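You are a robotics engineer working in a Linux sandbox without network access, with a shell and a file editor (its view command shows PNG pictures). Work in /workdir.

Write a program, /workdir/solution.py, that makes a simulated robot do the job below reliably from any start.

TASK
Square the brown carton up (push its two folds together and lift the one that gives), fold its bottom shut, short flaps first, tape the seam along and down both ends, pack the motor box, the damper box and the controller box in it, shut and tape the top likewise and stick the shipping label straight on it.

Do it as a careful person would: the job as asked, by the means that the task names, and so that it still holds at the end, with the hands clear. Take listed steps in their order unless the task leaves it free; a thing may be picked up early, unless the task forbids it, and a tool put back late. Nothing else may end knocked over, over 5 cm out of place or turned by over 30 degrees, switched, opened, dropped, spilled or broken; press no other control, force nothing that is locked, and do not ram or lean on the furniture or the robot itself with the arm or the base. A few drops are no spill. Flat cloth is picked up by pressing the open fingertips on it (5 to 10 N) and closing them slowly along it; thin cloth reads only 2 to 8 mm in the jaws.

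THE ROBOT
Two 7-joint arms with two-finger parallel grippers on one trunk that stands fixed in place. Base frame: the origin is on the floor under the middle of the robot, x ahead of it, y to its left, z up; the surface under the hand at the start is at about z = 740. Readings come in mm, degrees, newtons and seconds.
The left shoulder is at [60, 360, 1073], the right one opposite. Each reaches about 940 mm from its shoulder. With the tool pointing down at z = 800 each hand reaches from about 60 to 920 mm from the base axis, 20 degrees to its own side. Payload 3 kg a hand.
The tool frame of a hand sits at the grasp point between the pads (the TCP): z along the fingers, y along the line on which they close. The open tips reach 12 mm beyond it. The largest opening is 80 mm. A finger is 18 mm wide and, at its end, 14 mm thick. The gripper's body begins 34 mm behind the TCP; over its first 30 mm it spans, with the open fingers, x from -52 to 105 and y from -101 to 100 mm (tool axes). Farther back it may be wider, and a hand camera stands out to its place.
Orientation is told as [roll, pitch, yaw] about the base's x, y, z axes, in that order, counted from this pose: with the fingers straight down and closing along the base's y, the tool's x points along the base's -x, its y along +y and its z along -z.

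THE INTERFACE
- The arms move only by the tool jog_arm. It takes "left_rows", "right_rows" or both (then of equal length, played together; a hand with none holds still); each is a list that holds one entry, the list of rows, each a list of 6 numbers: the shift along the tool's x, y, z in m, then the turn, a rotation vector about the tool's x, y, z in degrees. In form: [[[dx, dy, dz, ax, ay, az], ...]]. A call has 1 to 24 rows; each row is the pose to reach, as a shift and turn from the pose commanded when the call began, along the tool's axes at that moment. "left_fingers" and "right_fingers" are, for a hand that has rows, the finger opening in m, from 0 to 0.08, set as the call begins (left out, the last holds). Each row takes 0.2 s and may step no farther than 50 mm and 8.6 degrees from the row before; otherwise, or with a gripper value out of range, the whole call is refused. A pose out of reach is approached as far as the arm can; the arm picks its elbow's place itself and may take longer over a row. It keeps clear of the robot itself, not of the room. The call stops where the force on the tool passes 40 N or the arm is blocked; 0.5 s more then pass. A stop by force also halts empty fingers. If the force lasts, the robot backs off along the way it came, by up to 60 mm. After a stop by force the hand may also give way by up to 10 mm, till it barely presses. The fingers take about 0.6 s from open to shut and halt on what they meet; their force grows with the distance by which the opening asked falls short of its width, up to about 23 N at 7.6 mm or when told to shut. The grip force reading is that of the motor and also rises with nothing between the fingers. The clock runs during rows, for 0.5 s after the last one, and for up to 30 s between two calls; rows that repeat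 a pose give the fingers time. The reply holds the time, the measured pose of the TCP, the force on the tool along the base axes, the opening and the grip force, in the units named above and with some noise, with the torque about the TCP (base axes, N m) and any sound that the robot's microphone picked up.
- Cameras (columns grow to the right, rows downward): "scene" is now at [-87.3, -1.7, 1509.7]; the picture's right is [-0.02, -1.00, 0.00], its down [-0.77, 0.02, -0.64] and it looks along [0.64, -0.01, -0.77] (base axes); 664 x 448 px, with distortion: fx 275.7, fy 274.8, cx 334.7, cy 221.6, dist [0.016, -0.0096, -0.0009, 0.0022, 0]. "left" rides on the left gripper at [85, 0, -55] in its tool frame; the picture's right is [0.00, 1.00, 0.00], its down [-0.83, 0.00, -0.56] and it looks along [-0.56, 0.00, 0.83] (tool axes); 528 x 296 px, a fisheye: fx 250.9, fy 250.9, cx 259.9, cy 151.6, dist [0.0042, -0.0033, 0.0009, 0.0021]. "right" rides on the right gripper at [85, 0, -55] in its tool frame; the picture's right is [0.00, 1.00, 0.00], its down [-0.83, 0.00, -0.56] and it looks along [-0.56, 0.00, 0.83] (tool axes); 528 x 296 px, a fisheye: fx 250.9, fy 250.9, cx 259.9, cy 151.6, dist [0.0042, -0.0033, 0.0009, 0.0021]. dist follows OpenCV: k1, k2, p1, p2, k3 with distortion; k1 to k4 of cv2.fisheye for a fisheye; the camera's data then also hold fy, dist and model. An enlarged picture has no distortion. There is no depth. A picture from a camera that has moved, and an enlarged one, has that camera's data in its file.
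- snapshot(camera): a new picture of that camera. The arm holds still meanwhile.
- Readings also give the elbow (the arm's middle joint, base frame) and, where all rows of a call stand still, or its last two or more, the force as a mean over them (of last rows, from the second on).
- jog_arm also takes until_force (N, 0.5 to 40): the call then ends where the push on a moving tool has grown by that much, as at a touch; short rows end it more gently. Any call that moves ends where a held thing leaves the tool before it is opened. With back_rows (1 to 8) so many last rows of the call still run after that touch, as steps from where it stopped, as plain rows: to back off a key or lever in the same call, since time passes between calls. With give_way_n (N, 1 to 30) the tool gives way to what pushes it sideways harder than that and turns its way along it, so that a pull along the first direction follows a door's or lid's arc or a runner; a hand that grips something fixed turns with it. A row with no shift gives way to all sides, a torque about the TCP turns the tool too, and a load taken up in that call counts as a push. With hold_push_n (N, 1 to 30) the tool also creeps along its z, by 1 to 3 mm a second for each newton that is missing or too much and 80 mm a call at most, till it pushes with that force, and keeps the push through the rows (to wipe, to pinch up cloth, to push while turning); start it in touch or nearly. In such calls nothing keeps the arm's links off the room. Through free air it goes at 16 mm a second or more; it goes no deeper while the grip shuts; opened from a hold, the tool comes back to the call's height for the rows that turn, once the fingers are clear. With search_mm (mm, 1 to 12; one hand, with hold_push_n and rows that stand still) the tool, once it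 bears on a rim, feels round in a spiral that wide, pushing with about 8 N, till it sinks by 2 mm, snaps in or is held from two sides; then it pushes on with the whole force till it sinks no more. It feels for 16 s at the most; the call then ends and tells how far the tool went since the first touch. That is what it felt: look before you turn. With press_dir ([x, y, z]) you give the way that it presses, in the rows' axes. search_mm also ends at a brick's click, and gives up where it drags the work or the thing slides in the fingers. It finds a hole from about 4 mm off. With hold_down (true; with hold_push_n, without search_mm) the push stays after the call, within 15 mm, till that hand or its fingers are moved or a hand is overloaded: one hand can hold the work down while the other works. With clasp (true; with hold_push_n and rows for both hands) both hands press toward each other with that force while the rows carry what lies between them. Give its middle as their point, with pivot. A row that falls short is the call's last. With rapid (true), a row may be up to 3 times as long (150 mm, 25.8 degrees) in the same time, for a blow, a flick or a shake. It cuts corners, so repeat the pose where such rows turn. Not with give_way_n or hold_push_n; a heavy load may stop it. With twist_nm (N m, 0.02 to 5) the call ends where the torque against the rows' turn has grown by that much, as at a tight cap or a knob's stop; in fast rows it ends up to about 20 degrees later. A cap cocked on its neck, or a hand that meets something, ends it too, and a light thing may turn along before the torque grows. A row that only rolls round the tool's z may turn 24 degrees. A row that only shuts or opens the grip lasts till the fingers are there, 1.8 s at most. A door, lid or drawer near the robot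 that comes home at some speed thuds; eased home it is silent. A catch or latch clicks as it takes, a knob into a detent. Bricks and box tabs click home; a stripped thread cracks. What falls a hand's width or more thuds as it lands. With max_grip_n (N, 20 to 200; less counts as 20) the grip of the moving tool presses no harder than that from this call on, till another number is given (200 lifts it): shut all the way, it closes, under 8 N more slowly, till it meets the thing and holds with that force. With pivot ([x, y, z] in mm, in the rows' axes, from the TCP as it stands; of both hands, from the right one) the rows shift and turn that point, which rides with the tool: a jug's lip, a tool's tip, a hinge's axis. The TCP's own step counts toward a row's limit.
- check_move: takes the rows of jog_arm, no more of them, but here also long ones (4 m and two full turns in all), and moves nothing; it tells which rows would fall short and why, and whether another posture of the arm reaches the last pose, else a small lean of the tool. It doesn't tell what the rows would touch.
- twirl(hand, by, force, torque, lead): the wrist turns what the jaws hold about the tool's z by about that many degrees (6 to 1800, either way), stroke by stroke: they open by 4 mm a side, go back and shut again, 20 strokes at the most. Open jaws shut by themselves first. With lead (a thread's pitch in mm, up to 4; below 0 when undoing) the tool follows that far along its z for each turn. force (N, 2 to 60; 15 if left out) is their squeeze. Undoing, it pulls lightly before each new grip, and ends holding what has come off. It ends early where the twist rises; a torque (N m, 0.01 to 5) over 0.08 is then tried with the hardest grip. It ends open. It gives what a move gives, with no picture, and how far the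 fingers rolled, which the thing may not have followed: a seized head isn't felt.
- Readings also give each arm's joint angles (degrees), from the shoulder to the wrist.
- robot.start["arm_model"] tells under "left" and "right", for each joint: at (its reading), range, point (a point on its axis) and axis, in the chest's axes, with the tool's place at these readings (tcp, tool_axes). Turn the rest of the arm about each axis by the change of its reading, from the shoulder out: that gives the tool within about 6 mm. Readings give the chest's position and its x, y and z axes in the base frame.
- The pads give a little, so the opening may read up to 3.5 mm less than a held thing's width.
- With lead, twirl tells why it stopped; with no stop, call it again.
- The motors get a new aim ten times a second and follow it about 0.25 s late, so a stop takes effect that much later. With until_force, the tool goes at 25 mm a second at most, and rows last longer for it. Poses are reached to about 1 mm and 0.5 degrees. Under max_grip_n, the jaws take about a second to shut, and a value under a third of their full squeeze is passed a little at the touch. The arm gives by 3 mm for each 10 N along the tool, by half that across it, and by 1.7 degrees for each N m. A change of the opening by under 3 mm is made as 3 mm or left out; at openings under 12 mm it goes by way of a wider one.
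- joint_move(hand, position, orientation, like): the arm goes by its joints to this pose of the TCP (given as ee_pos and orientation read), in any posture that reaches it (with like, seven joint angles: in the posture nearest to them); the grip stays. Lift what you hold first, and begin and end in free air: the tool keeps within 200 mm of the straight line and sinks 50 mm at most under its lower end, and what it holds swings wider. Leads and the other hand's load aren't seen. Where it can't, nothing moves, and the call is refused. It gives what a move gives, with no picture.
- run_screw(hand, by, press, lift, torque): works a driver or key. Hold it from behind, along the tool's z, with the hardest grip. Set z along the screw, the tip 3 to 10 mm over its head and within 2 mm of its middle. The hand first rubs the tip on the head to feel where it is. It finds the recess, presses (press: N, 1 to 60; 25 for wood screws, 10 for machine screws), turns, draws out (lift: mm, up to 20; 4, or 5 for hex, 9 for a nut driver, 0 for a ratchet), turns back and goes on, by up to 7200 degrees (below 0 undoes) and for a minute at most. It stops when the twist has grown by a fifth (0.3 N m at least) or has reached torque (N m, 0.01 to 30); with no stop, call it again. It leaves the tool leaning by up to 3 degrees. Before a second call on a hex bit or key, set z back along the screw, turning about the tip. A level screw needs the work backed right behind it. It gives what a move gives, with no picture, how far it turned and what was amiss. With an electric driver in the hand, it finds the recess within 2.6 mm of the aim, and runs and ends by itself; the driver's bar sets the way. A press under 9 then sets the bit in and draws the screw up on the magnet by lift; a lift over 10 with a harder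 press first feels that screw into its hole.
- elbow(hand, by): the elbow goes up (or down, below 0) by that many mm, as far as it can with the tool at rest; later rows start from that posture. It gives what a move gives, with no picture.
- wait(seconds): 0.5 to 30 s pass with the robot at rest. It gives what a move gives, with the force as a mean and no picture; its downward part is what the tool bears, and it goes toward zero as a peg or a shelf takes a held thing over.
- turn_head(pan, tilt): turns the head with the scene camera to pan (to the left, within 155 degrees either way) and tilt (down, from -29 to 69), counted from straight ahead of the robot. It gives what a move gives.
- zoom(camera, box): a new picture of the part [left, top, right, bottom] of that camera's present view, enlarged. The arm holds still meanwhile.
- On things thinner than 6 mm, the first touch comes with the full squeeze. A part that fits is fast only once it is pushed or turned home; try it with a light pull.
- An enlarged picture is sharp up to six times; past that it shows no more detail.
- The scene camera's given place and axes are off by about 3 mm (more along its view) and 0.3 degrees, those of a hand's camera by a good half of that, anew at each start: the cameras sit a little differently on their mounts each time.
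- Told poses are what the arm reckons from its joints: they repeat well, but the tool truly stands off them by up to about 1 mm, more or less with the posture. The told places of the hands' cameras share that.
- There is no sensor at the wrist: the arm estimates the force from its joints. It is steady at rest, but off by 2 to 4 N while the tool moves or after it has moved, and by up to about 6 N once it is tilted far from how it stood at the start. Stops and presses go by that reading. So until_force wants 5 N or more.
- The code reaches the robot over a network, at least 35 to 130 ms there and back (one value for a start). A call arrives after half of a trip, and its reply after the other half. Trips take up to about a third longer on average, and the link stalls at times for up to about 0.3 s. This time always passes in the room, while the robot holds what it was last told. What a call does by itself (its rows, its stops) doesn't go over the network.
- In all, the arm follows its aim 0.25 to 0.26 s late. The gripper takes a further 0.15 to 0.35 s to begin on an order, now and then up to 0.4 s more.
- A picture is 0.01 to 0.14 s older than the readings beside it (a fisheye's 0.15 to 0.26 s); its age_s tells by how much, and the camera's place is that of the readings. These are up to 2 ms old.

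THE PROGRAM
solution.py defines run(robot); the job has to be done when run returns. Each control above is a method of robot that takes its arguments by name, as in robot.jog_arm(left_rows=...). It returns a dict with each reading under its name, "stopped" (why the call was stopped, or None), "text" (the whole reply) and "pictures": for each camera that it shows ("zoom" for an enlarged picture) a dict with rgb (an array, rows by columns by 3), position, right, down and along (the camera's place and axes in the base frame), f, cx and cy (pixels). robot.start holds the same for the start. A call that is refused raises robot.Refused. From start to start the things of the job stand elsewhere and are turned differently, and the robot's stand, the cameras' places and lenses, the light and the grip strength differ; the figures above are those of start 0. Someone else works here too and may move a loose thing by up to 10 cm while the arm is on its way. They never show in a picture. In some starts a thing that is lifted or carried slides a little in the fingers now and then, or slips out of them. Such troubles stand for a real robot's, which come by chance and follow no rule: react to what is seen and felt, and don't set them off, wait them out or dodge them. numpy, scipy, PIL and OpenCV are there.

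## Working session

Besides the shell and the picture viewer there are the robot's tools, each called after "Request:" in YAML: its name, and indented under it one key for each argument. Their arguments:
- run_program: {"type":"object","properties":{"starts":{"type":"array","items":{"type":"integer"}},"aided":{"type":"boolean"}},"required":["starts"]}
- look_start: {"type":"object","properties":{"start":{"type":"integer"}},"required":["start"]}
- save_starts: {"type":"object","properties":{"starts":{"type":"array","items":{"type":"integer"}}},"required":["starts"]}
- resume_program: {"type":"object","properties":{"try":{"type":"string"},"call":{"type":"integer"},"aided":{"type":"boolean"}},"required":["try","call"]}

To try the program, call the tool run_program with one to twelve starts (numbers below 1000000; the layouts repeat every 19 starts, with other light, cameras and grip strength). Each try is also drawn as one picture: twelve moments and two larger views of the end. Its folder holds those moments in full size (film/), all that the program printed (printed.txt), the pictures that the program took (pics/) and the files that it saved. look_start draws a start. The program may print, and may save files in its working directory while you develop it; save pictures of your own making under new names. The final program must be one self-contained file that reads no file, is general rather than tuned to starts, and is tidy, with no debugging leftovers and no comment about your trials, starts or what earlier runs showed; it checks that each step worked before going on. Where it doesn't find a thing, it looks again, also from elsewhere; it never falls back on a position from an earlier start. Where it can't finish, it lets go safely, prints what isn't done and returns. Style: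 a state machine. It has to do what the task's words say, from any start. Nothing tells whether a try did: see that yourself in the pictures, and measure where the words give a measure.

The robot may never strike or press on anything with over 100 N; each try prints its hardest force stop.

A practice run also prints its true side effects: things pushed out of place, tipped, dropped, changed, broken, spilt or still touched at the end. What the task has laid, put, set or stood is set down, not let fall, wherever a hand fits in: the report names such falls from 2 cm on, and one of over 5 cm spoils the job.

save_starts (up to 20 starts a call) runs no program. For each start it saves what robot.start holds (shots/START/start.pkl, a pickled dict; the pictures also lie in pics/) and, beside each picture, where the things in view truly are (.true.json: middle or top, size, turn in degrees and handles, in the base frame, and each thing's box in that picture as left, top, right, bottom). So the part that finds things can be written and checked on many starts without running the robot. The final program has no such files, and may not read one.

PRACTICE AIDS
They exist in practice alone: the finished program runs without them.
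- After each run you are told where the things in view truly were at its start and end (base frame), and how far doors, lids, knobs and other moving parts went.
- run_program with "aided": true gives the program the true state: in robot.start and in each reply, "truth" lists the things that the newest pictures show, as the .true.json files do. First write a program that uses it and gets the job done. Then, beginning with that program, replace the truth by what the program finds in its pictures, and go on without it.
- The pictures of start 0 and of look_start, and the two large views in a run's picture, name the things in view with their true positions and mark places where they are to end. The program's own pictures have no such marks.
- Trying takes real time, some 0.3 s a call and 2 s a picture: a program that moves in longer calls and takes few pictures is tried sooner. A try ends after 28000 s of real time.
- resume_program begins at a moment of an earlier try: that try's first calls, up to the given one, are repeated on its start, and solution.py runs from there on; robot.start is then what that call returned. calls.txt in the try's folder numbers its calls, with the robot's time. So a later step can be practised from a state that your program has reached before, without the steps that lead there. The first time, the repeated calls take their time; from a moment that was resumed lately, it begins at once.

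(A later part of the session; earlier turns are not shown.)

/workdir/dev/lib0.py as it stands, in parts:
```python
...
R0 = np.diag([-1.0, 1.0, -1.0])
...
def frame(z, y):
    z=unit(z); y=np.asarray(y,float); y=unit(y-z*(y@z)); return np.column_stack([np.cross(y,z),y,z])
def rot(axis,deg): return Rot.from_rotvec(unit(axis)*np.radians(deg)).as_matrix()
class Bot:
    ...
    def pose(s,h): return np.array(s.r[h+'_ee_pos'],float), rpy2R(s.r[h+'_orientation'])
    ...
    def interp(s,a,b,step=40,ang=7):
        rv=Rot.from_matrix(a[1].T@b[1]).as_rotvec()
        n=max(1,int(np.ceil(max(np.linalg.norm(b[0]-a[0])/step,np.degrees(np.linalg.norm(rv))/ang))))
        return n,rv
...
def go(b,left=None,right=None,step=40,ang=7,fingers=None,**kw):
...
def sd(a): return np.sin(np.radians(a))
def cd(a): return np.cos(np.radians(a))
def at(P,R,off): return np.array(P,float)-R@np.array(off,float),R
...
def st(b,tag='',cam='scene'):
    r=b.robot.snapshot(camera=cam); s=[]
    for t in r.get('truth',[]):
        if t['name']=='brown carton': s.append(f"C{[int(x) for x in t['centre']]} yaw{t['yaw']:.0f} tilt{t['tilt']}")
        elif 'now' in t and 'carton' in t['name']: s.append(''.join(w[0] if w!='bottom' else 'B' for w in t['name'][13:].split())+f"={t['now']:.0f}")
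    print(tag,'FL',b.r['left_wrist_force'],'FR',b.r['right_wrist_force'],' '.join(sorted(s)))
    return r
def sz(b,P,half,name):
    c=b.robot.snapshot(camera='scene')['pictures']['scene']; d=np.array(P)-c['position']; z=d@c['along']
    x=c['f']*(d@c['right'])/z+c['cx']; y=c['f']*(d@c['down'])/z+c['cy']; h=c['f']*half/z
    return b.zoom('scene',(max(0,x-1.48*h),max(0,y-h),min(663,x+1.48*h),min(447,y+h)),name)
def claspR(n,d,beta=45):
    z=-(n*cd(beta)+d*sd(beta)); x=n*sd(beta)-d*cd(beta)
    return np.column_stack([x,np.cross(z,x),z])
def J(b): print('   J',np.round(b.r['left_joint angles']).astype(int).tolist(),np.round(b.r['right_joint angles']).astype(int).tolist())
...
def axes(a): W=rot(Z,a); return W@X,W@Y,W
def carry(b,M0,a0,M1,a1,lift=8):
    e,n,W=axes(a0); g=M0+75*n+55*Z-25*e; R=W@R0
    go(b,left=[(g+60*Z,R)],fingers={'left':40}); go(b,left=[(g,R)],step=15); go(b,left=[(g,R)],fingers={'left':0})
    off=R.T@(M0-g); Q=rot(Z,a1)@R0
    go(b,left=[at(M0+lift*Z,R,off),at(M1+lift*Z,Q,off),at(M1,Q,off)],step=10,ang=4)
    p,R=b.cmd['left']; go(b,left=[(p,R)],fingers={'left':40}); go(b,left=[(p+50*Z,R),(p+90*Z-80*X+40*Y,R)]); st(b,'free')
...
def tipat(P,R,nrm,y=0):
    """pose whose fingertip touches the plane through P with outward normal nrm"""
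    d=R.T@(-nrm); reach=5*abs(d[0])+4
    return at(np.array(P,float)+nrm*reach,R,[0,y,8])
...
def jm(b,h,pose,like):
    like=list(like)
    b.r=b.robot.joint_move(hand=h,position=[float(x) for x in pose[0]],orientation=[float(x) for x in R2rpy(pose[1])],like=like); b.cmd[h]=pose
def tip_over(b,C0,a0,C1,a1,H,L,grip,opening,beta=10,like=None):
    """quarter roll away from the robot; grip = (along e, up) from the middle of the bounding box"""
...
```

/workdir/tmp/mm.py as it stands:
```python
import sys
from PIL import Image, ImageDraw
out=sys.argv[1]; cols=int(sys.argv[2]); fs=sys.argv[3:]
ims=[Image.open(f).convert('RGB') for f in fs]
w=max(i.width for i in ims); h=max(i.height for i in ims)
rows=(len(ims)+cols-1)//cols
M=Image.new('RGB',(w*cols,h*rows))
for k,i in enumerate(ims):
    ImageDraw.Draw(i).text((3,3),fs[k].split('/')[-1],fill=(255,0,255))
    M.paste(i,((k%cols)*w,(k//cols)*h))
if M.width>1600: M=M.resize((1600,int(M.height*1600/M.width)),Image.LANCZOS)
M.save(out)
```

Request:
resume_program:
  try: "042_start5"
  call: 148
  aided: true

```text
start 5: the program ran to its end; ended at 366 s after 29 calls; force stops 1, the hardest at 41 N; side effects: ship label feed is still touched; ship carton is still touched; ship carton back top is still touched; picture: runs/051_start5/film.png
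truly, at the start (base frame, mm): brown carton middle [605.0, -264.0, 742.0], turned -85.0 degrees; motor box middle [489.0, -48.0, 765.0], turned 121.0 degrees; brown carton inside top [561.0, -268.0, 818.0], turned -85.0 degrees; damper box middle [478.0, 47.0, 757.0], turned 40.0 degrees; controller box middle [583.0, 98.0, 755.0], turned 84.0 degrees; shipping label middle [697.0, -33.0, 815.0], turned -106.0 degrees; brown carton back bottom flap middle [529.0, -421.0, 751.0], turned to 0.0 degrees (shut 90.0, open 0.0); brown carton back wall middle [618.0, -414.0, 751.0], turned to 178.0 degrees (shut 90.0, open 0.0); brown carton front bottom flap middle [517.0, -272.0, 742.0], turned to 0.0 degrees (shut 90.0, open 0.0); landing cloth middle [545.0, 239.0, 760.0], its own corners [[571.0, 339.0, 741.0], [606.0, 260.0, 756.0], [576.0, 188.0, 782.0], [428.0, 276.0, 741.0]], 23% lying open; brown carton left bottom flap middle [518.0, -236.0, 748.0], turned to 0.0 degrees (shut 90.0, open 0.0); brown carton back top flap middle [706.0, -406.0, 751.0], turned to 0.0 degrees (shut 90.0, open 0.0); brown carton left wall middle [603.0, -229.0, 748.0], turned to 2.0 degrees (shut 90.0, open 0.0); brown carton front top flap middle [694.0, -257.0, 742.0], turned to 0.0 degrees (shut 90.0, open 0.0); label feeder middle [723.0, -40.0, 777.0], turned -106.0 degrees; brown carton left top flap middle [687.0, -222.0, 748.0], turned to 0.0 degrees (shut 90.0, open 0.0)
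truly, at the end (base frame, mm): brown carton middle [540.0, -288.0, 792.0], turned 159.0 degrees; motor box middle [450.0, 135.0, 765.0], turned 90.0 degrees; damper box middle [478.0, 47.0, 757.0], turned 40.0 degrees; controller box middle [583.0, 98.0, 755.0], turned 84.0 degrees; shipping label middle [694.0, -21.0, 815.0], turned -112.0 degrees; brown carton back top flap middle [590.0, -149.0, 891.0], turned to 0.6 degrees (shut 90.0, open 0.0); brown carton back wall middle [592.0, -143.0, 802.0], turned to 91.5 degrees (shut 90.0, open 0.0); brown carton front top flap middle [538.0, -293.0, 881.0], turned to 0.5 degrees (shut 90.0, open 0.0); brown carton front bottom flap middle [555.0, -249.0, 744.0], turned to 90.2 degrees (shut 90.0, open 0.0); brown carton back bottom flap middle [580.0, -176.0, 749.0], turned to 90.1 degrees (shut 90.0, open 0.0); brown carton left top flap middle [668.0, -261.0, 882.0], turned to 1.4 degrees (shut 90.0, open 0.0); brown carton left wall middle [671.0, -256.0, 797.0], turned to 88.5 degrees (shut 90.0, open 0.0); brown carton left bottom flap middle [636.0, -240.0, 750.0], turned to 89.9 degrees (shut 90.0, open 0.0); label feeder middle [718.0, -31.0, 777.0], turned -112.0 degrees; brown carton right bottom flap middle [499.0, -185.0, 751.0], turned to 89.9 degrees (shut 90.0, open 0.0); brown carton right top flap middle [460.0, -181.0, 882.0], turned to 0.5 degrees (shut 90.0, open 0.0)
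truly, parts that move: brown carton back bottom flap turns from 90 (shut) to 0 (open) degrees: 0 at the start, 0 to 90.3 on the way, 90.1 at the end; brown carton back wall turns from 90 (shut) to 0 (open) degrees: 178 at the start, 91.5 to 178 on the way, 91.5 at the end; brown carton front bottom flap turns from 90 (shut) to 0 (open) degrees: 0 at the start, 0 to 90.3 on the way, 90.2 at the end; brown carton left bottom flap turns from 90 (shut) to 0 (open) degrees: 0 at the start, 0 to 90 on the way, 89.9 at the end; brown carton back top flap turns from 90 (shut) to 0 (open) degrees: 0 at the start, 0 to 1.6 on the way, 0.6 at the end; brown carton left wall turns from 90 (shut) to 0 (open) degrees: 2 at the start, 2 to 88.5 on the way, 88.5 at the end; brown carton front top flap turns from 90 (shut) to 0 (open) degrees: 0 at the start, 0 to 0.5 on the way, 0.5 at the end; brown carton left top flap turns from 90 (shut) to 0 (open) degrees: 0 at the start, 0 to 1.4 on the way, 1.4 at the end
box 55.9 55.9 [-1.2, 0.1, -0.2]
   J [18, 42, 19, 112, 136, 62, -82] [-23, 56, 8, 84, 56, 109, -54]
clasp FL [-7.7, 8.1, 5.3] FR [3.3, -9.5, -2.4] C[605, -311, 867] yaw19 tilt90 bBf=90 btf=1 bw=92 fBf=90 ftf=0 lBf=90 ltf=1 lw=88 rBf=90 rtf=-0 rw=88
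rolled FL [-0.7, 6.0, 9.1] FR [1.5, -12.2, -2.6] C[617, -293, 865] yaw44 tilt90 bBf=90 btf=1 bw=92 fBf=90 ftf=0 lBf=90 lw=88 rBf=90 rtf=-0 rw=88
   J [14, 51, 20, 93, 98, 54, 33] [-17, 42, 2, 108, 71, 87, 29]
down FL [-3.2, 8.8, 21.0] FR [2.2, -13.4, -2.7] C[618, -294, 854] yaw78 tilt88 bBf=90 btf=1 bw=92 fBf=90 ftf=0 lBf=90 lw=88 rBf=90 rtf=-0 rw=88
[('', [618.0, -294.0, 854.0]), ('back wall', [619.0, -140.0, 856.0]), ('back bottom flap', [669.0, -178.0, 855.0]), ('front bottom flap', [668.0, -256.0, 856.0]), ('back top flap', [530.0, -140.0, 855.0]), ('front top flap', [529.0, -293.0, 854.0]), ('right bottom flap', [665.0, -214.0, 782.0]), ('left bottom flap', [664.0, -221.0, 929.0]), ('right wall', [619.0, -213.0, 743.0]), ('left wall', [617.0, -221.0, 967.0]), ('right top flap', [534.0, -212.0, 743.0])]
free FL [-3.3, 0.3, 1.6] FR [0.2, -2.3, -1.4] C[618, -292, 853] yaw90 tilt89 bBf=90 btf=1 bw=92 fBf=90 ftf=0 lBf=90 ltf=1 lw=88 rBf=90 rw=88
   J [12, 45, 19, 104, 106, 66, -64] [-24, 38, 6, 114, 71, 96, -62]
clasp FL [-5.2, 11.5, 5.8] FR [0.7, -12.4, -1.7] C[619, -291, 855] yaw90 tilt89 bBf=90 btf=1 bw=92 fBf=90 ftf=0 lBf=90 ltf=1 lw=88 rBf=90 rtf=0 rw=88
rolled FL [1.2, 6.4, 30.8] FR [0.1, -14.7, -2.7] C[541, -287, 799] yaw159 tilt85 bBf=90 btf=1 bw=92 fBf=90 ftf=0 lBf=90 ltf=1 lw=88 rBf=90 rw=88
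   J [20, 62, 12, 72, 77, 71, 48] [-22, 33, 5, 130, 89, 77, 18]
STOP stopped in row 4 (left hand): the force on the tool passed its limit at 41 N (the readings are from after the stop); the commanded pose is now the measured one
 t 365.9 | l [633.8, -144.9, 848.6] [-1.8, 75.3, 67.3] F[-1.9, 1.3, 2.3] w69.9 | r [569.0, -318.2, 830.8] [0.8, 80.0, -110.3] F[0.7, -4.5, -2.8] w69.9 stopped in row 4 (left hand): the force on the tool passed its limit at 41 N (the readings are from after the stop); the commanded pose is now the measured one
   J [21, 61, 11, 72, 75, 70, 50] [-20, 33, 4, 130, 90, 77, 17]
 FL [-1.9, 1.3, 2.3] FR [0.7, -4.5, -2.8] C[541, -287, 792] yaw159 tilt86 bBf=90 btf=1 bw=92 fBf=90 ftf=0 lBf=90 ltf=1 lw=88 rBf=90 rtf=0
```

```bash
cd /workdir; tail -31 runs/051_start5/calls.txt | head -12; cat >> dev/lib0.py <<'E'
def spread(b,M,a,amax=80):
    e,n,W=axes(a)
    def F(s,ang,r,gap=0):
        R=claspR(s*n,Z,68); d=s*n*sd(ang)+Z*cd(ang); nr=-s*n*cd(ang)+Z*sd(ang)
        return tipat(M+s*n*75+d*r+nr*gap,R,nr)
    def both(W,**k): go(b,left=[F(1,*w) for w in W],right=[F(-1,*w) for w in W],**k)
    both([(0,170,12),(0,100,14),(0,60,14)],fingers={'left':60,'right':60}); J(b); st(b,'in')
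    both([(20,60),(40,58)],step=6); st(b,40)
    both([(60,55),(amax,55)],step=6); st(b,amax)
    both([(50,58),(20,62),(10,100,5),(10,200,0)],step=15); st(b,'spread')
E
cat > dev/t.py <<'E'
def run(robot):
    np.set_printoptions(suppress=True)
    b=Bot(robot)
    like=[[34, 11, 6, 124, 123, 35, -60],[-19, 34, -2, 89, 51, 109, -50]]
    tip_over(b,[582,-237],19,[550,-235],5,178.8,226.8,(-30,40),50,like=like)
    tip_over(b,[550,-235],5,[540,-235],5,226.8,178.8,(4,25),70)
    go(b,right=[([520,-520,1050],rot(Z,60)@R0)],left=[([520,-100,1100],rot(Z,-20)@R0)]); J(b)
    carry(b,np.array([540,-235,843.]),5,np.array([540,-245,843.]),-35,lift=0); J(b)
    r=st(b); print([(t['name'][13:],t.get('centre')) for t in r['truth'] if 'carton' in t['name']])
    spread(b,np.array([540,-245,843.]),-35); sz(b,[540,-245,843.],200,'a')
E
python dev/dry.py 5; cat dev/lib0.py dev/t.py > solution.py
```

```text
147 310.7 s jog_arm
148 313.3 s jog_arm
149 317.6 s joint_move
150 320.4 s jog_arm
151 321.7 s jog_arm
152 323.4 s jog_arm
153 326.7 s jog_arm
154 327.7 s jog_arm
155 328.9 s jog_arm
156 330.4 s jog_arm
157 334.2 s joint_move
158 336.6 s joint_move
[]
[]
[]
DRY line [10] right JUMP (37, 8, [-7, -16, 0, 144, 15, 47, -74], [108, 36, -118, 142, 52, 64, -98])
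DRY line [10] gap ((78, 'BT', 'BT'), 14)
DRY line [10] gap ((98, 'BT', 'BT'), 0)
```

Request:
resume_program:
  try: "051_start5"
  call: 156
  aided: true

```text
start 5: the program ran to its end; ended at 396 s after 43 calls; force stops 0; side effects: none; picture: runs/052_start5/film.png
truly, at the start (base frame, mm): brown carton middle [605.0, -264.0, 742.0], turned -85.0 degrees; motor box middle [489.0, -48.0, 765.0], turned 121.0 degrees; brown carton inside top [561.0, -268.0, 818.0], turned -85.0 degrees; damper box middle [478.0, 47.0, 757.0], turned 40.0 degrees; controller box middle [583.0, 98.0, 755.0], turned 84.0 degrees; shipping label middle [697.0, -33.0, 815.0], turned -106.0 degrees; brown carton back bottom flap middle [529.0, -421.0, 751.0], turned to 0.0 degrees (shut 90.0, open 0.0); brown carton back wall middle [618.0, -414.0, 751.0], turned to 178.0 degrees (shut 90.0, open 0.0); brown carton front bottom flap middle [517.0, -272.0, 742.0], turned to 0.0 degrees (shut 90.0, open 0.0); landing cloth middle [545.0, 239.0, 760.0], its own corners [[571.0, 339.0, 741.0], [606.0, 260.0, 756.0], [576.0, 188.0, 782.0], [428.0, 276.0, 741.0]], 23% lying open; brown carton left bottom flap middle [518.0, -236.0, 748.0], turned to 0.0 degrees (shut 90.0, open 0.0); brown carton back top flap middle [706.0, -406.0, 751.0], turned to 0.0 degrees (shut 90.0, open 0.0); brown carton left wall middle [603.0, -229.0, 748.0], turned to 2.0 degrees (shut 90.0, open 0.0); brown carton front top flap middle [694.0, -257.0, 742.0], turned to 0.0 degrees (shut 90.0, open 0.0); label feeder middle [723.0, -40.0, 777.0], turned -106.0 degrees; brown carton left top flap middle [687.0, -222.0, 748.0], turned to 0.0 degrees (shut 90.0, open 0.0)
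truly, at the end (base frame, mm): brown carton middle [498.0, -310.0, 792.0], turned 145.0 degrees; motor box middle [450.0, 135.0, 765.0], turned 90.0 degrees; brown carton inside top [541.0, -247.0, 748.0], turned 145.0 degrees; damper box middle [478.0, 47.0, 757.0], turned 40.0 degrees; controller box middle [583.0, 98.0, 755.0], turned 84.0 degrees; shipping label middle [694.0, -22.0, 815.0], turned -112.0 degrees; brown carton back top flap middle [596.0, -162.0, 873.0], turned to -38.9 degrees (shut 90.0, open 0.0); brown carton front top flap middle [484.0, -330.0, 873.0], turned to -39.4 degrees (shut 90.0, open 0.0); brown carton right top flap middle [448.0, -182.0, 877.0], turned to 0.1 degrees (shut 90.0, open 0.0); brown carton left top flap middle [631.0, -309.0, 877.0], turned to 1.4 degrees (shut 90.0, open 0.0); brown carton back wall middle [582.0, -182.0, 792.0], turned to 91.4 degrees (shut 90.0, open 0.0); brown carton right wall middle [448.0, -182.0, 792.0], turned to 88.6 degrees (shut 90.0, open 0.0); brown carton left wall middle [632.0, -310.0, 792.0], turned to 88.6 degrees (shut 90.0, open 0.0); brown carton front bottom flap middle [519.0, -279.0, 742.0], turned to 90.2 degrees (shut 90.0, open 0.0); brown carton back bottom flap middle [561.0, -213.0, 742.0], turned to 90.1 degrees (shut 90.0, open 0.0); label feeder middle [718.0, -31.0, 777.0], turned -112.0 degrees
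truly, parts that move: brown carton back bottom flap turns from 90 (shut) to 0 (open) degrees: 0 at the start, 0 to 90.3 on the way, 90.1 at the end; brown carton back wall turns from 90 (shut) to 0 (open) degrees: 178 at the start, 91.4 to 178 on the way, 91.4 at the end; brown carton front bottom flap turns from 90 (shut) to 0 (open) degrees: 0 at the start, 0 to 90.3 on the way, 90.2 at the end; brown carton left bottom flap turns from 90 (shut) to 0 (open) degrees: 0 at the start, 0 to 90 on the way, 89.9 at the end; brown carton back top flap turns from 90 (shut) to 0 (open) degrees: 0 at the start, -80 to 1.6 on the way, -38.9 at the end; brown carton left wall turns from 90 (shut) to 0 (open) degrees: 2 at the start, 2 to 88.6 on the way, 88.6 at the end; brown carton front top flap turns from 90 (shut) to 0 (open) degrees: 0 at the start, -80.6 to 0.5 on the way, -39.4 at the end; brown carton left top flap turns from 90 (shut) to 0 (open) degrees: 0 at the start, 0 to 1.4 on the way, 1.4 at the end
 bw=92 fBf=90 ftf=0 lBf=90 ltf=1 lw=88 rBf=90 rtf=0 rw=88
   J [7, 51, 33, 104, 108, 45, 18] [-16, 41, -2, 112, 66, 91, 24]
down FL [-5.9, 8.4, 8.3] FR [2.5, -14.6, 1.5] C[549, -313, 792] yaw-175 tilt90 bBf=90 btf=1 bw=92 fBf=90 ftf=0 lBf=90 ltf=1 lw=89 rBf=90 rtf=0 rw=89
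[('', [549.0, -313.0, 792.0]), ('back wall', [533.0, -160.0, 792.0]), ('front top flap', [549.0, -313.0, 881.0]), ('back top flap', [533.0, -161.0, 881.0]), ('front bottom flap', [546.0, -275.0, 742.0]), ('back bottom flap', [536.0, -198.0, 742.0]), ('left wall', [652.0, -228.0, 792.0]), ('left bottom flap', [614.0, -232.0, 746.0]), ('left top flap', [651.0, -228.0, 877.0]), ('right bottom flap', [467.0, -242.0, 746.0]), ('right wall', [429.0, -245.0, 792.0]), ('right top flap', [429.0, -246.0, 877.0])]
free FL [-2.1, -0.2, 1.8] FR [-0.6, -3.1, -2.1] C[548, -312, 792] yaw-175 tilt90 bBf=90 btf=1 bw=91 fBf=90 ftf=0 lBf=90 ltf=1 lw=89 rtf=0 rw=89
   J [22, 19, 27, 91, -9, 72, 31] [-19, -9, 0, 132, 0, 57, -80]
free FL [0.3, -1.8, 0.0] FR [1.3, 0.1, 0.4] C[497, -311, 792] yaw145 tilt90 bBf=90 btf=0 bw=91 fBf=90 ftf=0 lBf=90 ltf=1 lw=89 rBf=90 rtf=0 rw=89
   J [21, 24, 32, 102, -15, 58, 24] [-19, -9, 0, 132, 0, 57, -79]
 FL [0.3, -1.8, 0.0] FR [1.3, 0.1, 0.4] C[497, -311, 792] yaw145 tilt90 bBf=90 btf=0 bw=91 fBf=90 ftf=0 lBf=90 ltf=1 lw=89 rBf=90 rtf=0 rw=89
[('', [497.0, -311.0, 792.0]), ('right top flap', [448.0, -183.0, 877.0]), ('back top flap', [582.0, -183.0, 881.0]), ('right wall', [448.0, -183.0, 792.0]), ('front top flap', [497.0, -311.0, 881.0]), ('back wall', [582.0, -183.0, 792.0]), ('right bottom flap', [480.0, -204.0, 746.0]), ('left top flap', [631.0, -310.0, 877.0]), ('back bottom flap', [560.0, -214.0, 742.0]), ('front bottom flap', [519.0, -280.0, 742.0]), ('left wall', [631.0, -311.0, 792.0]), ('left bottom flap', [600.0, -290.0, 746.0])]
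   J [12, 58, 48, 74, -20, 58, -73] [3, -2, 6, 152, 48, 21, -90]
in FL [-0.5, 0.7, 0.7] FR [0.4, 0.1, 0.0] C[497, -311, 792] yaw145 tilt90 bBf=90 btf=0 bw=91 fBf=90 ftf=0 lBf=90 ltf=1 lw=89 rBf=90 rtf=0 rw=89
40 FL [-3.5, -4.5, 5.5] FR [4.2, 2.5, 4.2] C[498, -310, 792] yaw145 tilt90 bBf=90 btf=-39 bw=91 fBf=90 ftf=-38 lBf=90 ltf=1 lw=89 rBf=90 rtf=0 rw=89
80 FL [-2.8, -2.4, 6.9] FR [2.8, 3.3, 5.3] C[498, -310, 792] yaw145 tilt90 bBf=90 btf=-80 bw=91 fBf=90 ftf=-81 lBf=90 ltf=1 lw=89 rtf=0 rw=89
spread FL [-0.1, 1.3, 0.5] FR [0.4, -0.2, -1.3] C[498, -310, 792] yaw145 tilt90 bBf=90 btf=-39 bw=91 fBf=90 ftf=-39 ltf=1 lw=89 rBf=90 rtf=0 rw=89
```

```bash
cd /workdir; cat >> dev/lib0.py <<'E'
def leanR(c,tau):
    d=np.array([cd(c),sd(c),0]); z=-Z*cd(tau)+d*sd(tau); x=d*cd(tau)+Z*sd(tau); return np.column_stack([x,np.cross(z,x),z]),d
def pack(b,M,a,P,c,h,tau,off,y,floor,dip,opening,side=0):
    R,d=leanR(c,tau); p=np.array([*P,740+h-dip])+off*d
    go(b,right=[(p+230*Z,R),(p+40*Z,R)],fingers={'right':opening}); J(b); go(b,right=[(p,R)],step=10); go(b,right=[(p,R)],fingers={'right':0}); w=b.r['right_grip_width']
    Q,d=leanR(a-90,tau); q=np.array([*M[:2],floor+h-dip])+(y+off)*d; top=np.array([*M[:2],935+h])
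    go(b,right=[(p+(top[2]-p[2])*Z,R),(top,Q)],step=30); J(b); print(w,b.r['right_grip_width'])
    mid=np.array([*M[:2],0])+(y+off-side)*d
    go(b,right=[(top-60*Z,Q),(mid+(q[2]+70)*Z,Q)],step=15); st(b,'over')
    go(b,right=[(mid+(q[2]+35)*Z,Q),(q+20*Z,Q),(q,Q)],step=6); st(b,'down'); print((b.pose('right')[0]-q).round(1))
    go(b,right=[(q,Q)],fingers={'right':w+14}); go(b,right=[(q+20*Z,Q),(mid+(q[2]+70)*Z,Q),(top,Q)],step=12); r=st(b,'out')
    print([(t['name'][:3],t.get('centre'),t.get('tilt')) for t in r['truth'] if 'box' in t['name']])
E
cat > dev/t.py <<'E'
def run(robot):
    np.set_printoptions(suppress=True)
    b=Bot(robot)
    M=np.array([540,-246,843.]); a=-35
    go(b,left=[([400,450,1150],R0)]); jm(b,'right',(np.array([500,-100,1060.]),leanR(-90,30)[0]),[20,10,0,120,-30,50,-50])
    pack(b,M,a,[450,135],-90,50,30,-8,42,745,7,76)
    pack(b,M,a,[478,47],-50,35,18,25,-24,748,4,70,side=8)
    pack(b,M,a,[583,98],-96,30,20,-5,25,795,7,76)
    go(b,right=[([520,-520,1050],rot(Z,60)@R0)]); sz(b,M,150,'a')
E
python dev/dry.py 5; cat dev/lib0.py dev/t.py > solution.py; tail -1 runs/052_start5/calls.txt
```

```text
DRY line [6] gap ((38, 'H1H2', 'WA'), 6)
DRY line [6] gap ((41, 'H1H2', 'WA'), 6)
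80 80
[0. 0. 0.]
[]
80 80
[ 0. -0.  0.]
[]
80 80
[ 0. -0.  0.]
[]
199 396.3 s zoom
```

Request:
resume_program:
  try: "052_start5"
  call: 197
  aided: true

```text
start 5: the program ran to its end; ended at 470 s after 38 calls; force stops 0; side effects: none; picture: runs/053_start5/film.png
truly, at the start (base frame, mm): brown carton middle [605.0, -264.0, 742.0], turned -85.0 degrees; motor box middle [489.0, -48.0, 765.0], turned 121.0 degrees; brown carton inside top [561.0, -268.0, 818.0], turned -85.0 degrees; damper box middle [478.0, 47.0, 757.0], turned 40.0 degrees; controller box middle [583.0, 98.0, 755.0], turned 84.0 degrees; shipping label middle [697.0, -33.0, 815.0], turned -106.0 degrees; brown carton back bottom flap middle [529.0, -421.0, 751.0], turned to 0.0 degrees (shut 90.0, open 0.0); brown carton back wall middle [618.0, -414.0, 751.0], turned to 178.0 degrees (shut 90.0, open 0.0); brown carton front bottom flap middle [517.0, -272.0, 742.0], turned to 0.0 degrees (shut 90.0, open 0.0); landing cloth middle [545.0, 239.0, 760.0], its own corners [[571.0, 339.0, 741.0], [606.0, 260.0, 756.0], [576.0, 188.0, 782.0], [428.0, 276.0, 741.0]], 23% lying open; brown carton left bottom flap middle [518.0, -236.0, 748.0], turned to 0.0 degrees (shut 90.0, open 0.0); brown carton back top flap middle [706.0, -406.0, 751.0], turned to 0.0 degrees (shut 90.0, open 0.0); brown carton left wall middle [603.0, -229.0, 748.0], turned to 2.0 degrees (shut 90.0, open 0.0); brown carton front top flap middle [694.0, -257.0, 742.0], turned to 0.0 degrees (shut 90.0, open 0.0); label feeder middle [723.0, -40.0, 777.0], turned -106.0 degrees; brown carton left top flap middle [687.0, -222.0, 748.0], turned to 0.0 degrees (shut 90.0, open 0.0)
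truly, at the end (base frame, mm): brown carton middle [497.0, -310.0, 792.0], turned 145.0 degrees; motor box middle [516.0, -281.0, 769.0], turned 55.0 degrees; damper box middle [554.0, -225.0, 761.0], turned -35.0 degrees; controller box middle [526.0, -266.0, 809.0], turned 55.0 degrees; shipping label middle [694.0, -22.0, 815.0], turned -112.0 degrees; brown carton front top flap middle [483.0, -329.0, 873.0], turned to -39.1 degrees (shut 90.0, open 0.0); brown carton left top flap middle [631.0, -310.0, 877.0], turned to 1.4 degrees (shut 90.0, open 0.0); red tape gun middle [600.0, -656.0, 769.0], turned 11.0 degrees; brown carton left wall middle [631.0, -310.0, 792.0], turned to 88.5 degrees (shut 90.0, open 0.0); brown carton right top flap middle [448.0, -182.0, 877.0], turned to 0.0 degrees (shut 90.0, open 0.0); brown carton left bottom flap middle [600.0, -289.0, 746.0], turned to 89.9 degrees (shut 90.0, open 0.0); brown carton front bottom flap middle [519.0, -279.0, 742.0], turned to 90.2 degrees (shut 90.0, open 0.0); spare motor middle [495.0, 480.0, 763.0], turned -90.0 degrees; brown carton back top flap middle [596.0, -162.0, 873.0], turned to -38.6 degrees (shut 90.0, open 0.0); brown carton back wall middle [583.0, -182.0, 792.0], turned to 91.5 degrees (shut 90.0, open 0.0); brown carton right wall middle [448.0, -181.0, 792.0], turned to 88.5 degrees (shut 90.0, open 0.0)
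truly, parts that move: brown carton back bottom flap turns from 90 (shut) to 0 (open) degrees: 0 at the start, 0 to 90.3 on the way, 90.1 at the end; brown carton back wall turns from 90 (shut) to 0 (open) degrees: 178 at the start, 91.4 to 178 on the way, 91.5 at the end; brown carton front bottom flap turns from 90 (shut) to 0 (open) degrees: 0 at the start, 0 to 90.3 on the way, 90.2 at the end; brown carton left bottom flap turns from 90 (shut) to 0 (open) degrees: 0 at the start, 0 to 90 on the way, 89.9 at the end; brown carton back top flap turns from 90 (shut) to 0 (open) degrees: 0 at the start, -79.5 to 1.6 on the way, -38.6 at the end; brown carton left wall turns from 90 (shut) to 0 (open) degrees: 2 at the start, 2 to 88.6 on the way, 88.5 at the end; brown carton front top flap turns from 90 (shut) to 0 (open) degrees: 0 at the start, -80.9 to 0.5 on the way, -39.1 at the end; brown carton left top flap turns from 90 (shut) to 0 (open) degrees: 0 at the start, 0 to 1.4 on the way, 1.4 at the end
   J [-54, -45, 30, 141, 21, 80, -36] [59, 49, -3, 80, -14, 77, -27]
   J [-54, -45, 30, 141, 21, 80, -36] [39, 11, -20, 117, -14, 78, -30]
55.9 55.9
over FL [-0.6, -0.3, 0.8] FR [-0.3, 2.8, 0.9] C[497, -310, 792] yaw145 tilt90 bBf=90 btf=-39 bw=91 fBf=90 ftf=-39 lBf=90 ltf=1 lw=89 rtf=0 rw=89
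down FL [-0.4, 0.0, 1.0] FR [-0.7, 3.2, 1.1] C[497, -310, 792] yaw145 tilt90 bBf=90 btf=-39 fBf=90 ftf=-39 lBf=90 ltf=1 lw=89 rtf=0 rw=89
[ 0.2 -0.3  0.5]
out FL [-0.4, 0.5, 0.9] FR [-0.5, 3.1, -0.1] C[497, -310, 792] yaw145 tilt90 bBf=90 btf=-39 bw=91 fBf=90 ftf=-39 lBf=90 ltf=1 lw=88 rtf=0 rw=89
[('mot', [516.0, -281.0, 769.0], 0), ('dam', [478.0, 47.0, 757.0], 0), ('con', [583.0, 98.0, 755.0], 0)]
   J [-54, -45, 30, 141, 21, 80, -35] [53, 31, -8, 118, -24, 36, -64]
   J [-54, -45, 30, 141, 21, 80, -35] [35, 6, -18, 125, -10, 64, -33]
43.5 43.5
over FL [1.3, -0.9, 0.4] FR [1.0, 2.0, 2.2] C[497, -310, 792] yaw145 tilt90 bBf=90 btf=-39 bw=91 fBf=90 ftf=-39 lBf=90 ltf=1 lw=88 rtf=0 rw=89
down FL [0.6, -0.5, 1.0] FR [0.3, 1.0, 2.2] C[497, -310, 792] yaw145 tilt90 bBf=90 btf=-39 fBf=90 ftf=-39 lBf=90 ltf=1 lw=88 rtf=0 rw=89
[0.1 0.5 0.2]
out FL [0.3, -1.2, 1.7] FR [0.0, 2.2, -0.1] C[497, -310, 792] yaw145 tilt90 bBf=90 btf=-39 bw=91 fBf=90 ftf=-39 lBf=90 ltf=1 lw=88 rtf=0 rw=89
[('mot', [516.0, -281.0, 769.0], 0), ('dam', [554.0, -225.0, 761.0], 0), ('con', [583.0, 98.0, 755.0], 0)]
   J [-54, -45, 30, 141, 21, 80, -35] [50, 56, -8, 70, -6, 70, -36]
   J [-54, -45, 30, 141, 21, 80, -35] [37, 7, -20, 124, -11, 65, -32]
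50.4 50.4
over FL [1.2, -0.4, 1.6] FR [-0.1, 0.5, 0.6] C[497, -310, 792] yaw145 tilt90 bBf=90 btf=-39 bw=91 fBf=90 ftf=-39 lBf=90 ltf=1 lw=88 rtf=0 rw=89
down FL [1.1, -0.5, 1.5] FR [-0.4, 1.6, 1.6] C[497, -310, 792] yaw145 tilt90 bBf=90 btf=-39 bw=91 fBf=90 ftf=-39 lBf=90 ltf=1 lw=88 rtf=0 rw=89
[-0.2 -0.4  0.6]
out FL [0.8, -0.4, 1.1] FR [0.3, 1.0, 0.4] C[497, -310, 792] yaw145 tilt90 bBf=90 btf=-39 bw=92 fBf=90 ftf=-39 lBf=90 ltf=1 lw=88 rtf=0 rw=88
[('mot', [516.0, -281.0, 769.0], 0), ('dam', [554.0, -225.0, 761.0], 0), ('con', [526.0, -266.0, 809.0], 0)]
```

```bash
cd /workdir; cat >> dev/lib0.py <<'E'
def shorts(b,M,a):
    e=np.array([cd(a),sd(a),0])
    def F(s,a,r,t=15,gap=0):
        n=s*e; R=frame(-Z*cd(t)-n*sd(t),-n); k=7.75+gap
        return at(M+n*(110-r*sd(a)+k*cd(a))+Z*(r*cd(a)+k*sd(a)),R,[0,47,6])
    def both(W,**k): go(b,left=[F(-1,*w) for w in W],right=[F(1,*w) for w in W],**k)
    both([(0,200,15,30),(0,60,15,15)],fingers={'left':80,'right':80}); J(b)
    both([(0,60),(20,60),(40,60),(60,60),(80,60),(90,57,20),(100,52,25)],step=6); st(b,100)
    both([(105,40,20),(115,32),(135,30,10),(150,30,8),(165,30,5)],step=5); st(b,165)
    both([(135,30,10),(120,30),(90,30),(45,45),(0,80,15,20),(0,200,15,30)],step=10); st(b,'rel')
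def inward(b,M,a,angs,start=-62):
    e,n,W=axes(a)
    def F(s,ang,r,gap=0):
        R=claspR(s*n,Z,np.interp(ang,[-60,0],[40,55])); d=-s*n*sd(ang)+Z*cd(ang); nr=s*n*cd(ang)+Z*sd(ang)
        return tipat(M+s*n*77+d*r+nr*(gap+1.75),R,nr)
    def both(W,**k): go(b,left=[F(1,*w) for w in W],right=[F(-1,*w) for w in W],**k)
    both([(-25,230),(-45,130),(start,100),(start,60)],fingers={'left':60,'right':60}); J(b)
    R=lambda a: np.interp(a,[35,50,70,86],[58,52,42,38])
    cur=start
    for t in angs:
        both([(x,R(x)) for x in np.linspace(cur,t,8)[1:]],step=6); st(b,t)
        cur=t-55; both([(x,R(x)) for x in np.linspace(t,cur,4)[1:]],step=10); st(b,'   rest')
    both([(cur,100),(-25,230)])
E
cat > dev/t.py <<'E'
def run(robot):
    np.set_printoptions(suppress=True)
    b=Bot(robot)
    M=np.array([540,-246,843.5]); a=-35
    e,n,W=axes(a)
    jm(b,'left',(M-200*e+250*Z,frame(-Z,e)),[20,20,20,110,0,60,-50]); J(b)
    shorts(b,M-4*Z,a)
    go(b,left=[(M+150*n+250*Z,claspR(n,Z,60))],right=[(M-150*n+250*Z,claspR(-n,Z,60))]); J(b)
    inward(b,M,a,[0,20])
E
python dev/dry.py 5; cat dev/lib0.py dev/t.py > solution.py; tail -1 runs/053_start5/calls.txt
```

```text
DRY line [7] left q6 (21, 12)
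DRY line [7] left q6 (12, 23)
DRY line [7] gap ((22, 'H1H2', 'H1H2'), 18)
DRY line [7] left q6 (10, 0)
DRY line [7] gap ((61, 'H1H2', 'H1H2'), 0)
DRY line [7] left q6 (11, 0)
DRY line [7] gap ((60, 'H1H2', 'H1H2'), 0)
DRY line [7] left q6 (18, 2)
DRY line [7] gap ((68, 'H1H2', 'H1H2'), 0)
DRY line [9] right margin 12 row 5/9 [-21, -21, 2, 162, 68, 48, -126] sw -1 zmin 824
DRY line [9] right margin 17 row 4/14 [-106, 15, 97, 157, 83, 26, -143] sw 15 zmin 829
DRY line [9] right margin 17 row 5/6 [89, 11, -98, 157, 94, 50, -144] sw -11 zmin 832
DRY line [9] right margin 17 row 2/14 [-106, 15, 97, 157, 83, 26, -143] sw 15 zmin 839
DRY line [9] right margin 17 row 6/6 [67, -12, -73, 157, 82, 27, -138] sw 11 zmin 857
DRY line [9] right margin 12 row 4/6 [-17, -25, 2, 162, 63, 47, -118] sw -1 zmin 875
235 469.7 s zoom
```

```bash
cd /workdir; cat >> dev/lib0.py <<'E'
def carry2(b,M0,a0,M1,a1,lean):
    e,n,W=axes(a0); d=n*sd(lean)+Z*cd(lean); g=M0+77*n+55*d-25*e; R=frame(-d,n)
    go(b,left=[(g+150*Z+60*d,R),(g+60*d,R)],fingers={'left':50}); J(b); go(b,left=[(g,R)],step=15); go(b,left=[(g,R)],fingers={'left':0})
    off=R.T@(M0-g); Q=rot(Z,a1-a0)@R
    go(b,left=[at(M1,Q,off)],step=8,ang=3); st(b,'moved'); J(b)
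    p,R=b.cmd['left']; go(b,left=[(p,R)],fingers={'left':50}); go(b,left=[(p-50*R[:,2],R),(p-50*R[:,2]+100*Z,R)]); st(b,'free')
E
cat > dev/t.py <<'E'
def run(robot):
    np.set_printoptions(suppress=True)
    b=Bot(robot)
    M=np.array([540,-246,843.5]); a=-35
    e,n,W=axes(a)
    jm(b,'left',(M-200*e+250*Z,frame(-Z,e)),[20,20,20,110,0,60,-50]); J(b)
    shorts(b,M-4*Z,a)
    go(b,right=[([560,-520,1080],rot(Z,70)@R0)])
    M1=np.array([590,-225,843.5]); carry2(b,M,a,M1,15,39)
    M=M1; a=15; e,n,W=axes(a)
    go(b,left=[(M+150*n+250*Z,claspR(n,Z,60))],right=[(M-150*n+250*Z,claspR(-n,Z,60))]); J(b)
    inward(b,M,a,[0,30,60,86])
E
python dev/dry.py 5; cat dev/lib0.py dev/t.py > solution.py
```

```text
DRY line [7] left q6 (21, 12)
DRY line [7] left q6 (12, 23)
DRY line [7] gap ((22, 'H1H2', 'H1H2'), 18)
DRY line [7] left q6 (10, 0)
DRY line [7] gap ((61, 'H1H2', 'H1H2'), 0)
DRY line [7] left q6 (11, 0)
DRY line [7] gap ((60, 'H1H2', 'H1H2'), 0)
DRY line [7] left q6 (18, 2)
DRY line [7] gap ((68, 'H1H2', 'H1H2'), 0)
DRY line [9] left q6 (17, 16)
DRY line [9] left q6 (17, 0)
DRY line [9] left q6 (17, 0)
DRY line [12] left q6 (14, 5)
DRY line [12] left q6 (13, 5)
DRY line [12] left q6 (13, 3)
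DRY line [12] left q6 (15, 4)
DRY line [12] gap ((92, 'BT', 'BT'), 20)
DRY line [12] left q6 (18, 4)
DRY line [12] left q6 (19, 1)
DRY line [12] gap ((56, 'BT', 'BT'), 18)
DRY line [12] left q6 (19, 0)
DRY line [12] gap ((60, 'BT', 'BT'), 0)
DRY line [12] left q6 (18, 17)
DRY line [12] gap ((55, 'BT', 'BT'), 14)
DRY line [12] left q6 (19, 0)
DRY line [12] gap ((55, 'BT', 'BT'), 0)
DRY line [12] left q6 (21, 0)
DRY line [12] gap ((42, 'BT', 'BT'), 1)
```

Request:
resume_program:
  try: "053_start5"
  call: 233
  aided: true

```text
start 5: the program ran to its end; ended at 540 s after 38 calls; force stops 0; side effects: none; picture: runs/054_start5/film.png
truly, at the start (base frame, mm): brown carton middle [605.0, -264.0, 742.0], turned -85.0 degrees; motor box middle [489.0, -48.0, 765.0], turned 121.0 degrees; brown carton inside top [561.0, -268.0, 818.0], turned -85.0 degrees; damper box middle [478.0, 47.0, 757.0], turned 40.0 degrees; controller box middle [583.0, 98.0, 755.0], turned 84.0 degrees; shipping label middle [697.0, -33.0, 815.0], turned -106.0 degrees; brown carton back bottom flap middle [529.0, -421.0, 751.0], turned to 0.0 degrees (shut 90.0, open 0.0); brown carton back wall middle [618.0, -414.0, 751.0], turned to 178.0 degrees (shut 90.0, open 0.0); brown carton front bottom flap middle [517.0, -272.0, 742.0], turned to 0.0 degrees (shut 90.0, open 0.0); landing cloth middle [545.0, 239.0, 760.0], its own corners [[571.0, 339.0, 741.0], [606.0, 260.0, 756.0], [576.0, 188.0, 782.0], [428.0, 276.0, 741.0]], 23% lying open; brown carton left bottom flap middle [518.0, -236.0, 748.0], turned to 0.0 degrees (shut 90.0, open 0.0); brown carton back top flap middle [706.0, -406.0, 751.0], turned to 0.0 degrees (shut 90.0, open 0.0); brown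 carton left wall middle [603.0, -229.0, 748.0], turned to 2.0 degrees (shut 90.0, open 0.0); brown carton front top flap middle [694.0, -257.0, 742.0], turned to 0.0 degrees (shut 90.0, open 0.0); label feeder middle [723.0, -40.0, 777.0], turned -106.0 degrees; brown carton left top flap middle [687.0, -222.0, 748.0], turned to 0.0 degrees (shut 90.0, open 0.0)
truly, at the end (base frame, mm): brown carton middle [609.0, -297.0, 792.0], turned -165.0 degrees; motor box middle [599.0, -264.0, 768.0], turned 105.0 degrees; damper box middle [583.0, -199.0, 761.0], turned 14.0 degrees; controller box middle [595.0, -247.0, 808.0], turned 105.0 degrees; shipping label middle [694.0, -22.0, 815.0], turned -112.0 degrees; brown carton back top flap middle [575.0, -171.0, 873.0], turned to 37.4 degrees (shut 90.0, open 0.0); brown carton front top flap middle [603.0, -272.0, 872.0], turned to 41.6 degrees (shut 90.0, open 0.0); brown carton back wall middle [569.0, -149.0, 792.0], turned to 90.6 degrees (shut 90.0, open 0.0); brown carton right top flap middle [518.0, -241.0, 842.0], turned to 86.4 degrees (shut 90.0, open 0.0); brown carton left top flap middle [660.0, -204.0, 841.0], turned to 87.3 degrees (shut 90.0, open 0.0); label feeder middle [718.0, -31.0, 777.0], turned -112.0 degrees; brown carton right wall middle [481.0, -251.0, 792.0], turned to 89.4 degrees (shut 90.0, open 0.0); brown carton left wall middle [697.0, -194.0, 792.0], turned to 89.4 degrees (shut 90.0, open 0.0); brown carton back bottom flap middle [578.0, -186.0, 742.0], turned to 90.0 degrees (shut 90.0, open 0.0); brown carton front bottom flap middle [600.0, -260.0, 742.0], turned to 90.0 degrees (shut 90.0, open 0.0); brown carton right bottom flap middle [518.0, -241.0, 745.0], turned to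 89.7 degrees (shut 90.0, open 0.0)
truly, parts that move: brown carton back bottom flap turns from 90 (shut) to 0 (open) degrees: 0 at the start, 0 to 90.1 on the way, 90 at the end; brown carton back wall turns from 90 (shut) to 0 (open) degrees: 178 at the start, 90.6 to 178 on the way, 90.6 at the end; brown carton front bottom flap turns from 90 (shut) to 0 (open) degrees: 0 at the start, 0 to 90.2 on the way, 90 at the end; brown carton left bottom flap turns from 90 (shut) to 0 (open) degrees: 0 at the start, 0 to 89.9 on the way, 89.7 at the end; brown carton back top flap turns from 90 (shut) to 0 (open) degrees: 0 at the start, -39 to 78.3 on the way, 37.4 at the end; brown carton left wall turns from 90 (shut) to 0 (open) degrees: 2 at the start, 2 to 89.4 on the way, 89.4 at the end; brown carton front top flap turns from 90 (shut) to 0 (open) degrees: 0 at the start, -39.1 to 84.7 on the way, 41.6 at the end; brown carton left top flap turns from 90 (shut) to 0 (open) degrees: 0 at the start, 0 to 166.7 on the way, 87.3 at the end
   J [27, 6, 32, 108, -4, 67, -65] [25, -12, -43, 132, -10, 58, -72]
   J [32, 22, 23, 124, -33, 25, -43] [26, 37, -32, 96, 29, 67, -72]
100 FL [2.3, -1.1, 5.6] FR [-1.8, 0.6, 4.4] C[499, -307, 792] yaw145 tilt90 bBf=90 bw=91 fBf=90 ftf=-39 lBf=90 ltf=104 lw=88 rBf=90 rtf=100 rw=88
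165 FL [4.4, -4.0, 5.9] FR [-2.5, 3.5, 4.0] C[499, -307, 792] yaw145 tilt90 bBf=90 bw=91 fBf=90 ftf=-39 lBf=90 ltf=167 lw=88 rBf=90 rtf=162 rw=88
rel FL [-0.2, -1.1, -0.9] FR [1.3, -0.4, -0.7] C[499, -307, 792] yaw145 tilt90 btf=-39 bw=92 ftf=-39 lBf=90 ltf=87 lw=88 rBf=90 rtf=85 rw=88
   J [15, 43, 23, 83, 27, 61, -17] [26, -6, -42, 122, -5, 62, -84]
moved FL [-1.5, -0.7, 0.3] FR [-0.3, 0.0, 0.7] C[609, -297, 792] yaw-166 tilt90 bBf=90 btf=-39 bw=91 fBf=90 lBf=90 ltf=87 lw=89 rBf=90 rtf=85 rw=89
   J [22, 33, 28, 114, 59, 6, -1] [26, -6, -42, 122, -5, 62, -84]
free FL [-1.7, 0.6, 1.1] FR [0.1, 0.4, 0.5] C[609, -297, 792] yaw-165 tilt90 bBf=90 btf=-38 bw=91 ftf=-39 ltf=87 lw=89 rBf=90 rtf=85 rw=89
   J [16, 9, 24, 113, 23, 36, -51] [28, 13, -42, 103, 34, 84, -127]
   J [10, 37, 35, 111, 98, 11, -137] [14, 39, -32, 104, 60, 87, -151]
0 FL [-1.1, 3.0, 0.2] FR [0.7, -3.6, -1.3] C[609, -297, 792] yaw-165 tilt90 bBf=90 btf=3 bw=92 fBf=90 ftf=-2 lBf=90 ltf=87 lw=89 rtf=85 rw=89
   rest FL [-1.3, -1.0, 1.6] FR [0.5, 0.0, 0.8] C[609, -297, 792] yaw-165 tilt90 bBf=90 btf=-14 bw=92 fBf=90 ftf=-19 ltf=87 lw=89 rBf=90 rtf=85 rw=89
30 FL [-3.8, 5.3, 2.0] FR [1.1, -4.6, 0.1] C[609, -297, 792] yaw-165 tilt90 bBf=90 btf=32 bw=91 fBf=90 ftf=28 ltf=87 lw=89 rBf=90 rtf=86 rw=89
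   rest FL [-2.0, -0.4, 2.2] FR [0.4, -2.0, -0.6] C[609, -297, 792] yaw-165 tilt90 bBf=90 btf=5 bw=91 fBf=90 ftf=5 ltf=87 lw=89 rBf=90 rtf=85 rw=89
60 FL [-3.3, 0.2, 10.3] FR [-1.3, -1.2, 9.3] C[609, -297, 792] yaw-165 tilt90 bBf=90 btf=56 bw=91 fBf=90 ftf=56 lBf=90 ltf=88 lw=89 rtf=88 rw=89
   rest FL [-0.9, -1.8, 1.4] FR [-0.6, 0.0, -1.6] C[609, -297, 792] yaw-165 tilt90 bBf=90 btf=15 bw=91 fBf=90 ftf=14 ltf=87 lw=89 rBf=90 rtf=85 rw=89
86 FL [-0.1, -2.6, 10.9] FR [-2.8, 3.1, 9.7] C[609, -297, 792] yaw-165 tilt90 bBf=90 btf=78 bw=91 fBf=90 ftf=85 lBf=90 ltf=89 lw=89 rtf=89 rw=89
   rest FL [-0.8, 0.6, 0.9] FR [-0.5, 0.1, -0.8] C[609, -297, 792] yaw-165 tilt90 bBf=90 btf=37 bw=91 fBf=90 ftf=42 ltf=87 lw=89 rBf=90 rtf=86 rw=89
```

```bash
cd /workdir; ls runs/0{28,29,30,31,34,35,36,37,38,40,41}_start5/*.png 2>/dev/null | tr '\n' ' '; ls tmp | tr '\n' ' '; grep -l "gun" runs/0*/solution.py | head -20 | tr '\n' ' '; python - <<'E'
import json,glob
for f in glob.glob('/workdir/shots/*/pics/*.true.json'):
    for t in json.load(open(f))['things']:
        if 'gun' in t['name']: print(f,t); raise SystemExit
E
```

```text
runs/028_start5/film.png runs/029_start5/film.png runs/030_start5/film.png runs/031_start5/film.png runs/034_start5/a.png runs/034_start5/film.png runs/035_start5/film.png runs/036_start5/a.png runs/036_start5/b.png runs/036_start5/c.png runs/036_start5/d.png runs/036_start5/film.png runs/037_start5/film.png runs/038_start5/film.png runs/040_start5/a.png runs/040_start5/film.png runs/041_start5/a.png runs/041_start5/film.png a.png b.png f2.py grid.py h_front.png h_frontcz.png h_frontz.png h_side.png h_side2.png h_side2z.png h_sidez.png k1.py k2.py lay.py lay2.py lays.py m.png m0.png m1.png m2.png m3.png mm.py mont.py o.png o0.png o1.png o2.png ortho.py top.py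 runs/002_start0/solution.py runs/010_start1/solution.py runs/011_start1/solution.py runs/012_start17/solution.py runs/013_start7/solution.py runs/018_start5/solution.py runs/036_start5/solution.py runs/038_start5/solution.py runs/039_start5/solution.py runs/040_start5/solution.py runs/041_start5/solution.py runs/042_start5/solution.py runs/043_start5/solution.py runs/044_start5/solution.py runs/045_start5/solution.py runs/046_start5/solution.py runs/047_start5/solution.py runs/048_start5/solution.py runs/049_start5/solution.py runs/050_start5/solution.py /workdir/shots/17/pics/000_scene.true.json {'name': 'red tape gun', 'centre': [499.0, -628.0, 769.0], 'size': [307.0, 125.0, 58.0], 'yaw': 5.0, 'tilt': 0, 'foot_top_z': [740.0, 798.0], 'handles': [[407.0, -653.0, 769.0]], 'box': [471, 159, 539, 238]}
```

```bash
cd /workdir; ls runs/010_start1/*.png runs/011_start1/*.png runs/012_start17/*.png runs/013_start7/*.png runs/018_start5/*.png| tr '\n' ' '; python tmp/mm.py tmp/o.png 2 runs/036_start5/{a,b,c,d}.png
```

```text
runs/010_start1/film.png runs/010_start1/gz0.png runs/010_start1/gz1.png runs/010_start1/gz2.png runs/010_start1/gz3.png runs/010_start1/gz4.png runs/010_start1/gz5.png runs/011_start1/film.png runs/012_start17/film.png runs/012_start17/gz0.png runs/012_start17/gz1.png runs/012_start17/gz2.png runs/012_start17/gz3.png runs/012_start17/gz4.png runs/012_start17/gz5.png runs/013_start7/film.png runs/013_start7/grip0.png runs/013_start7/grip1.png runs/013_start7/t0.png runs/013_start7/t1.png runs/013_start7/t2.png runs/013_start7/up.png runs/018_start5/film.png 
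```

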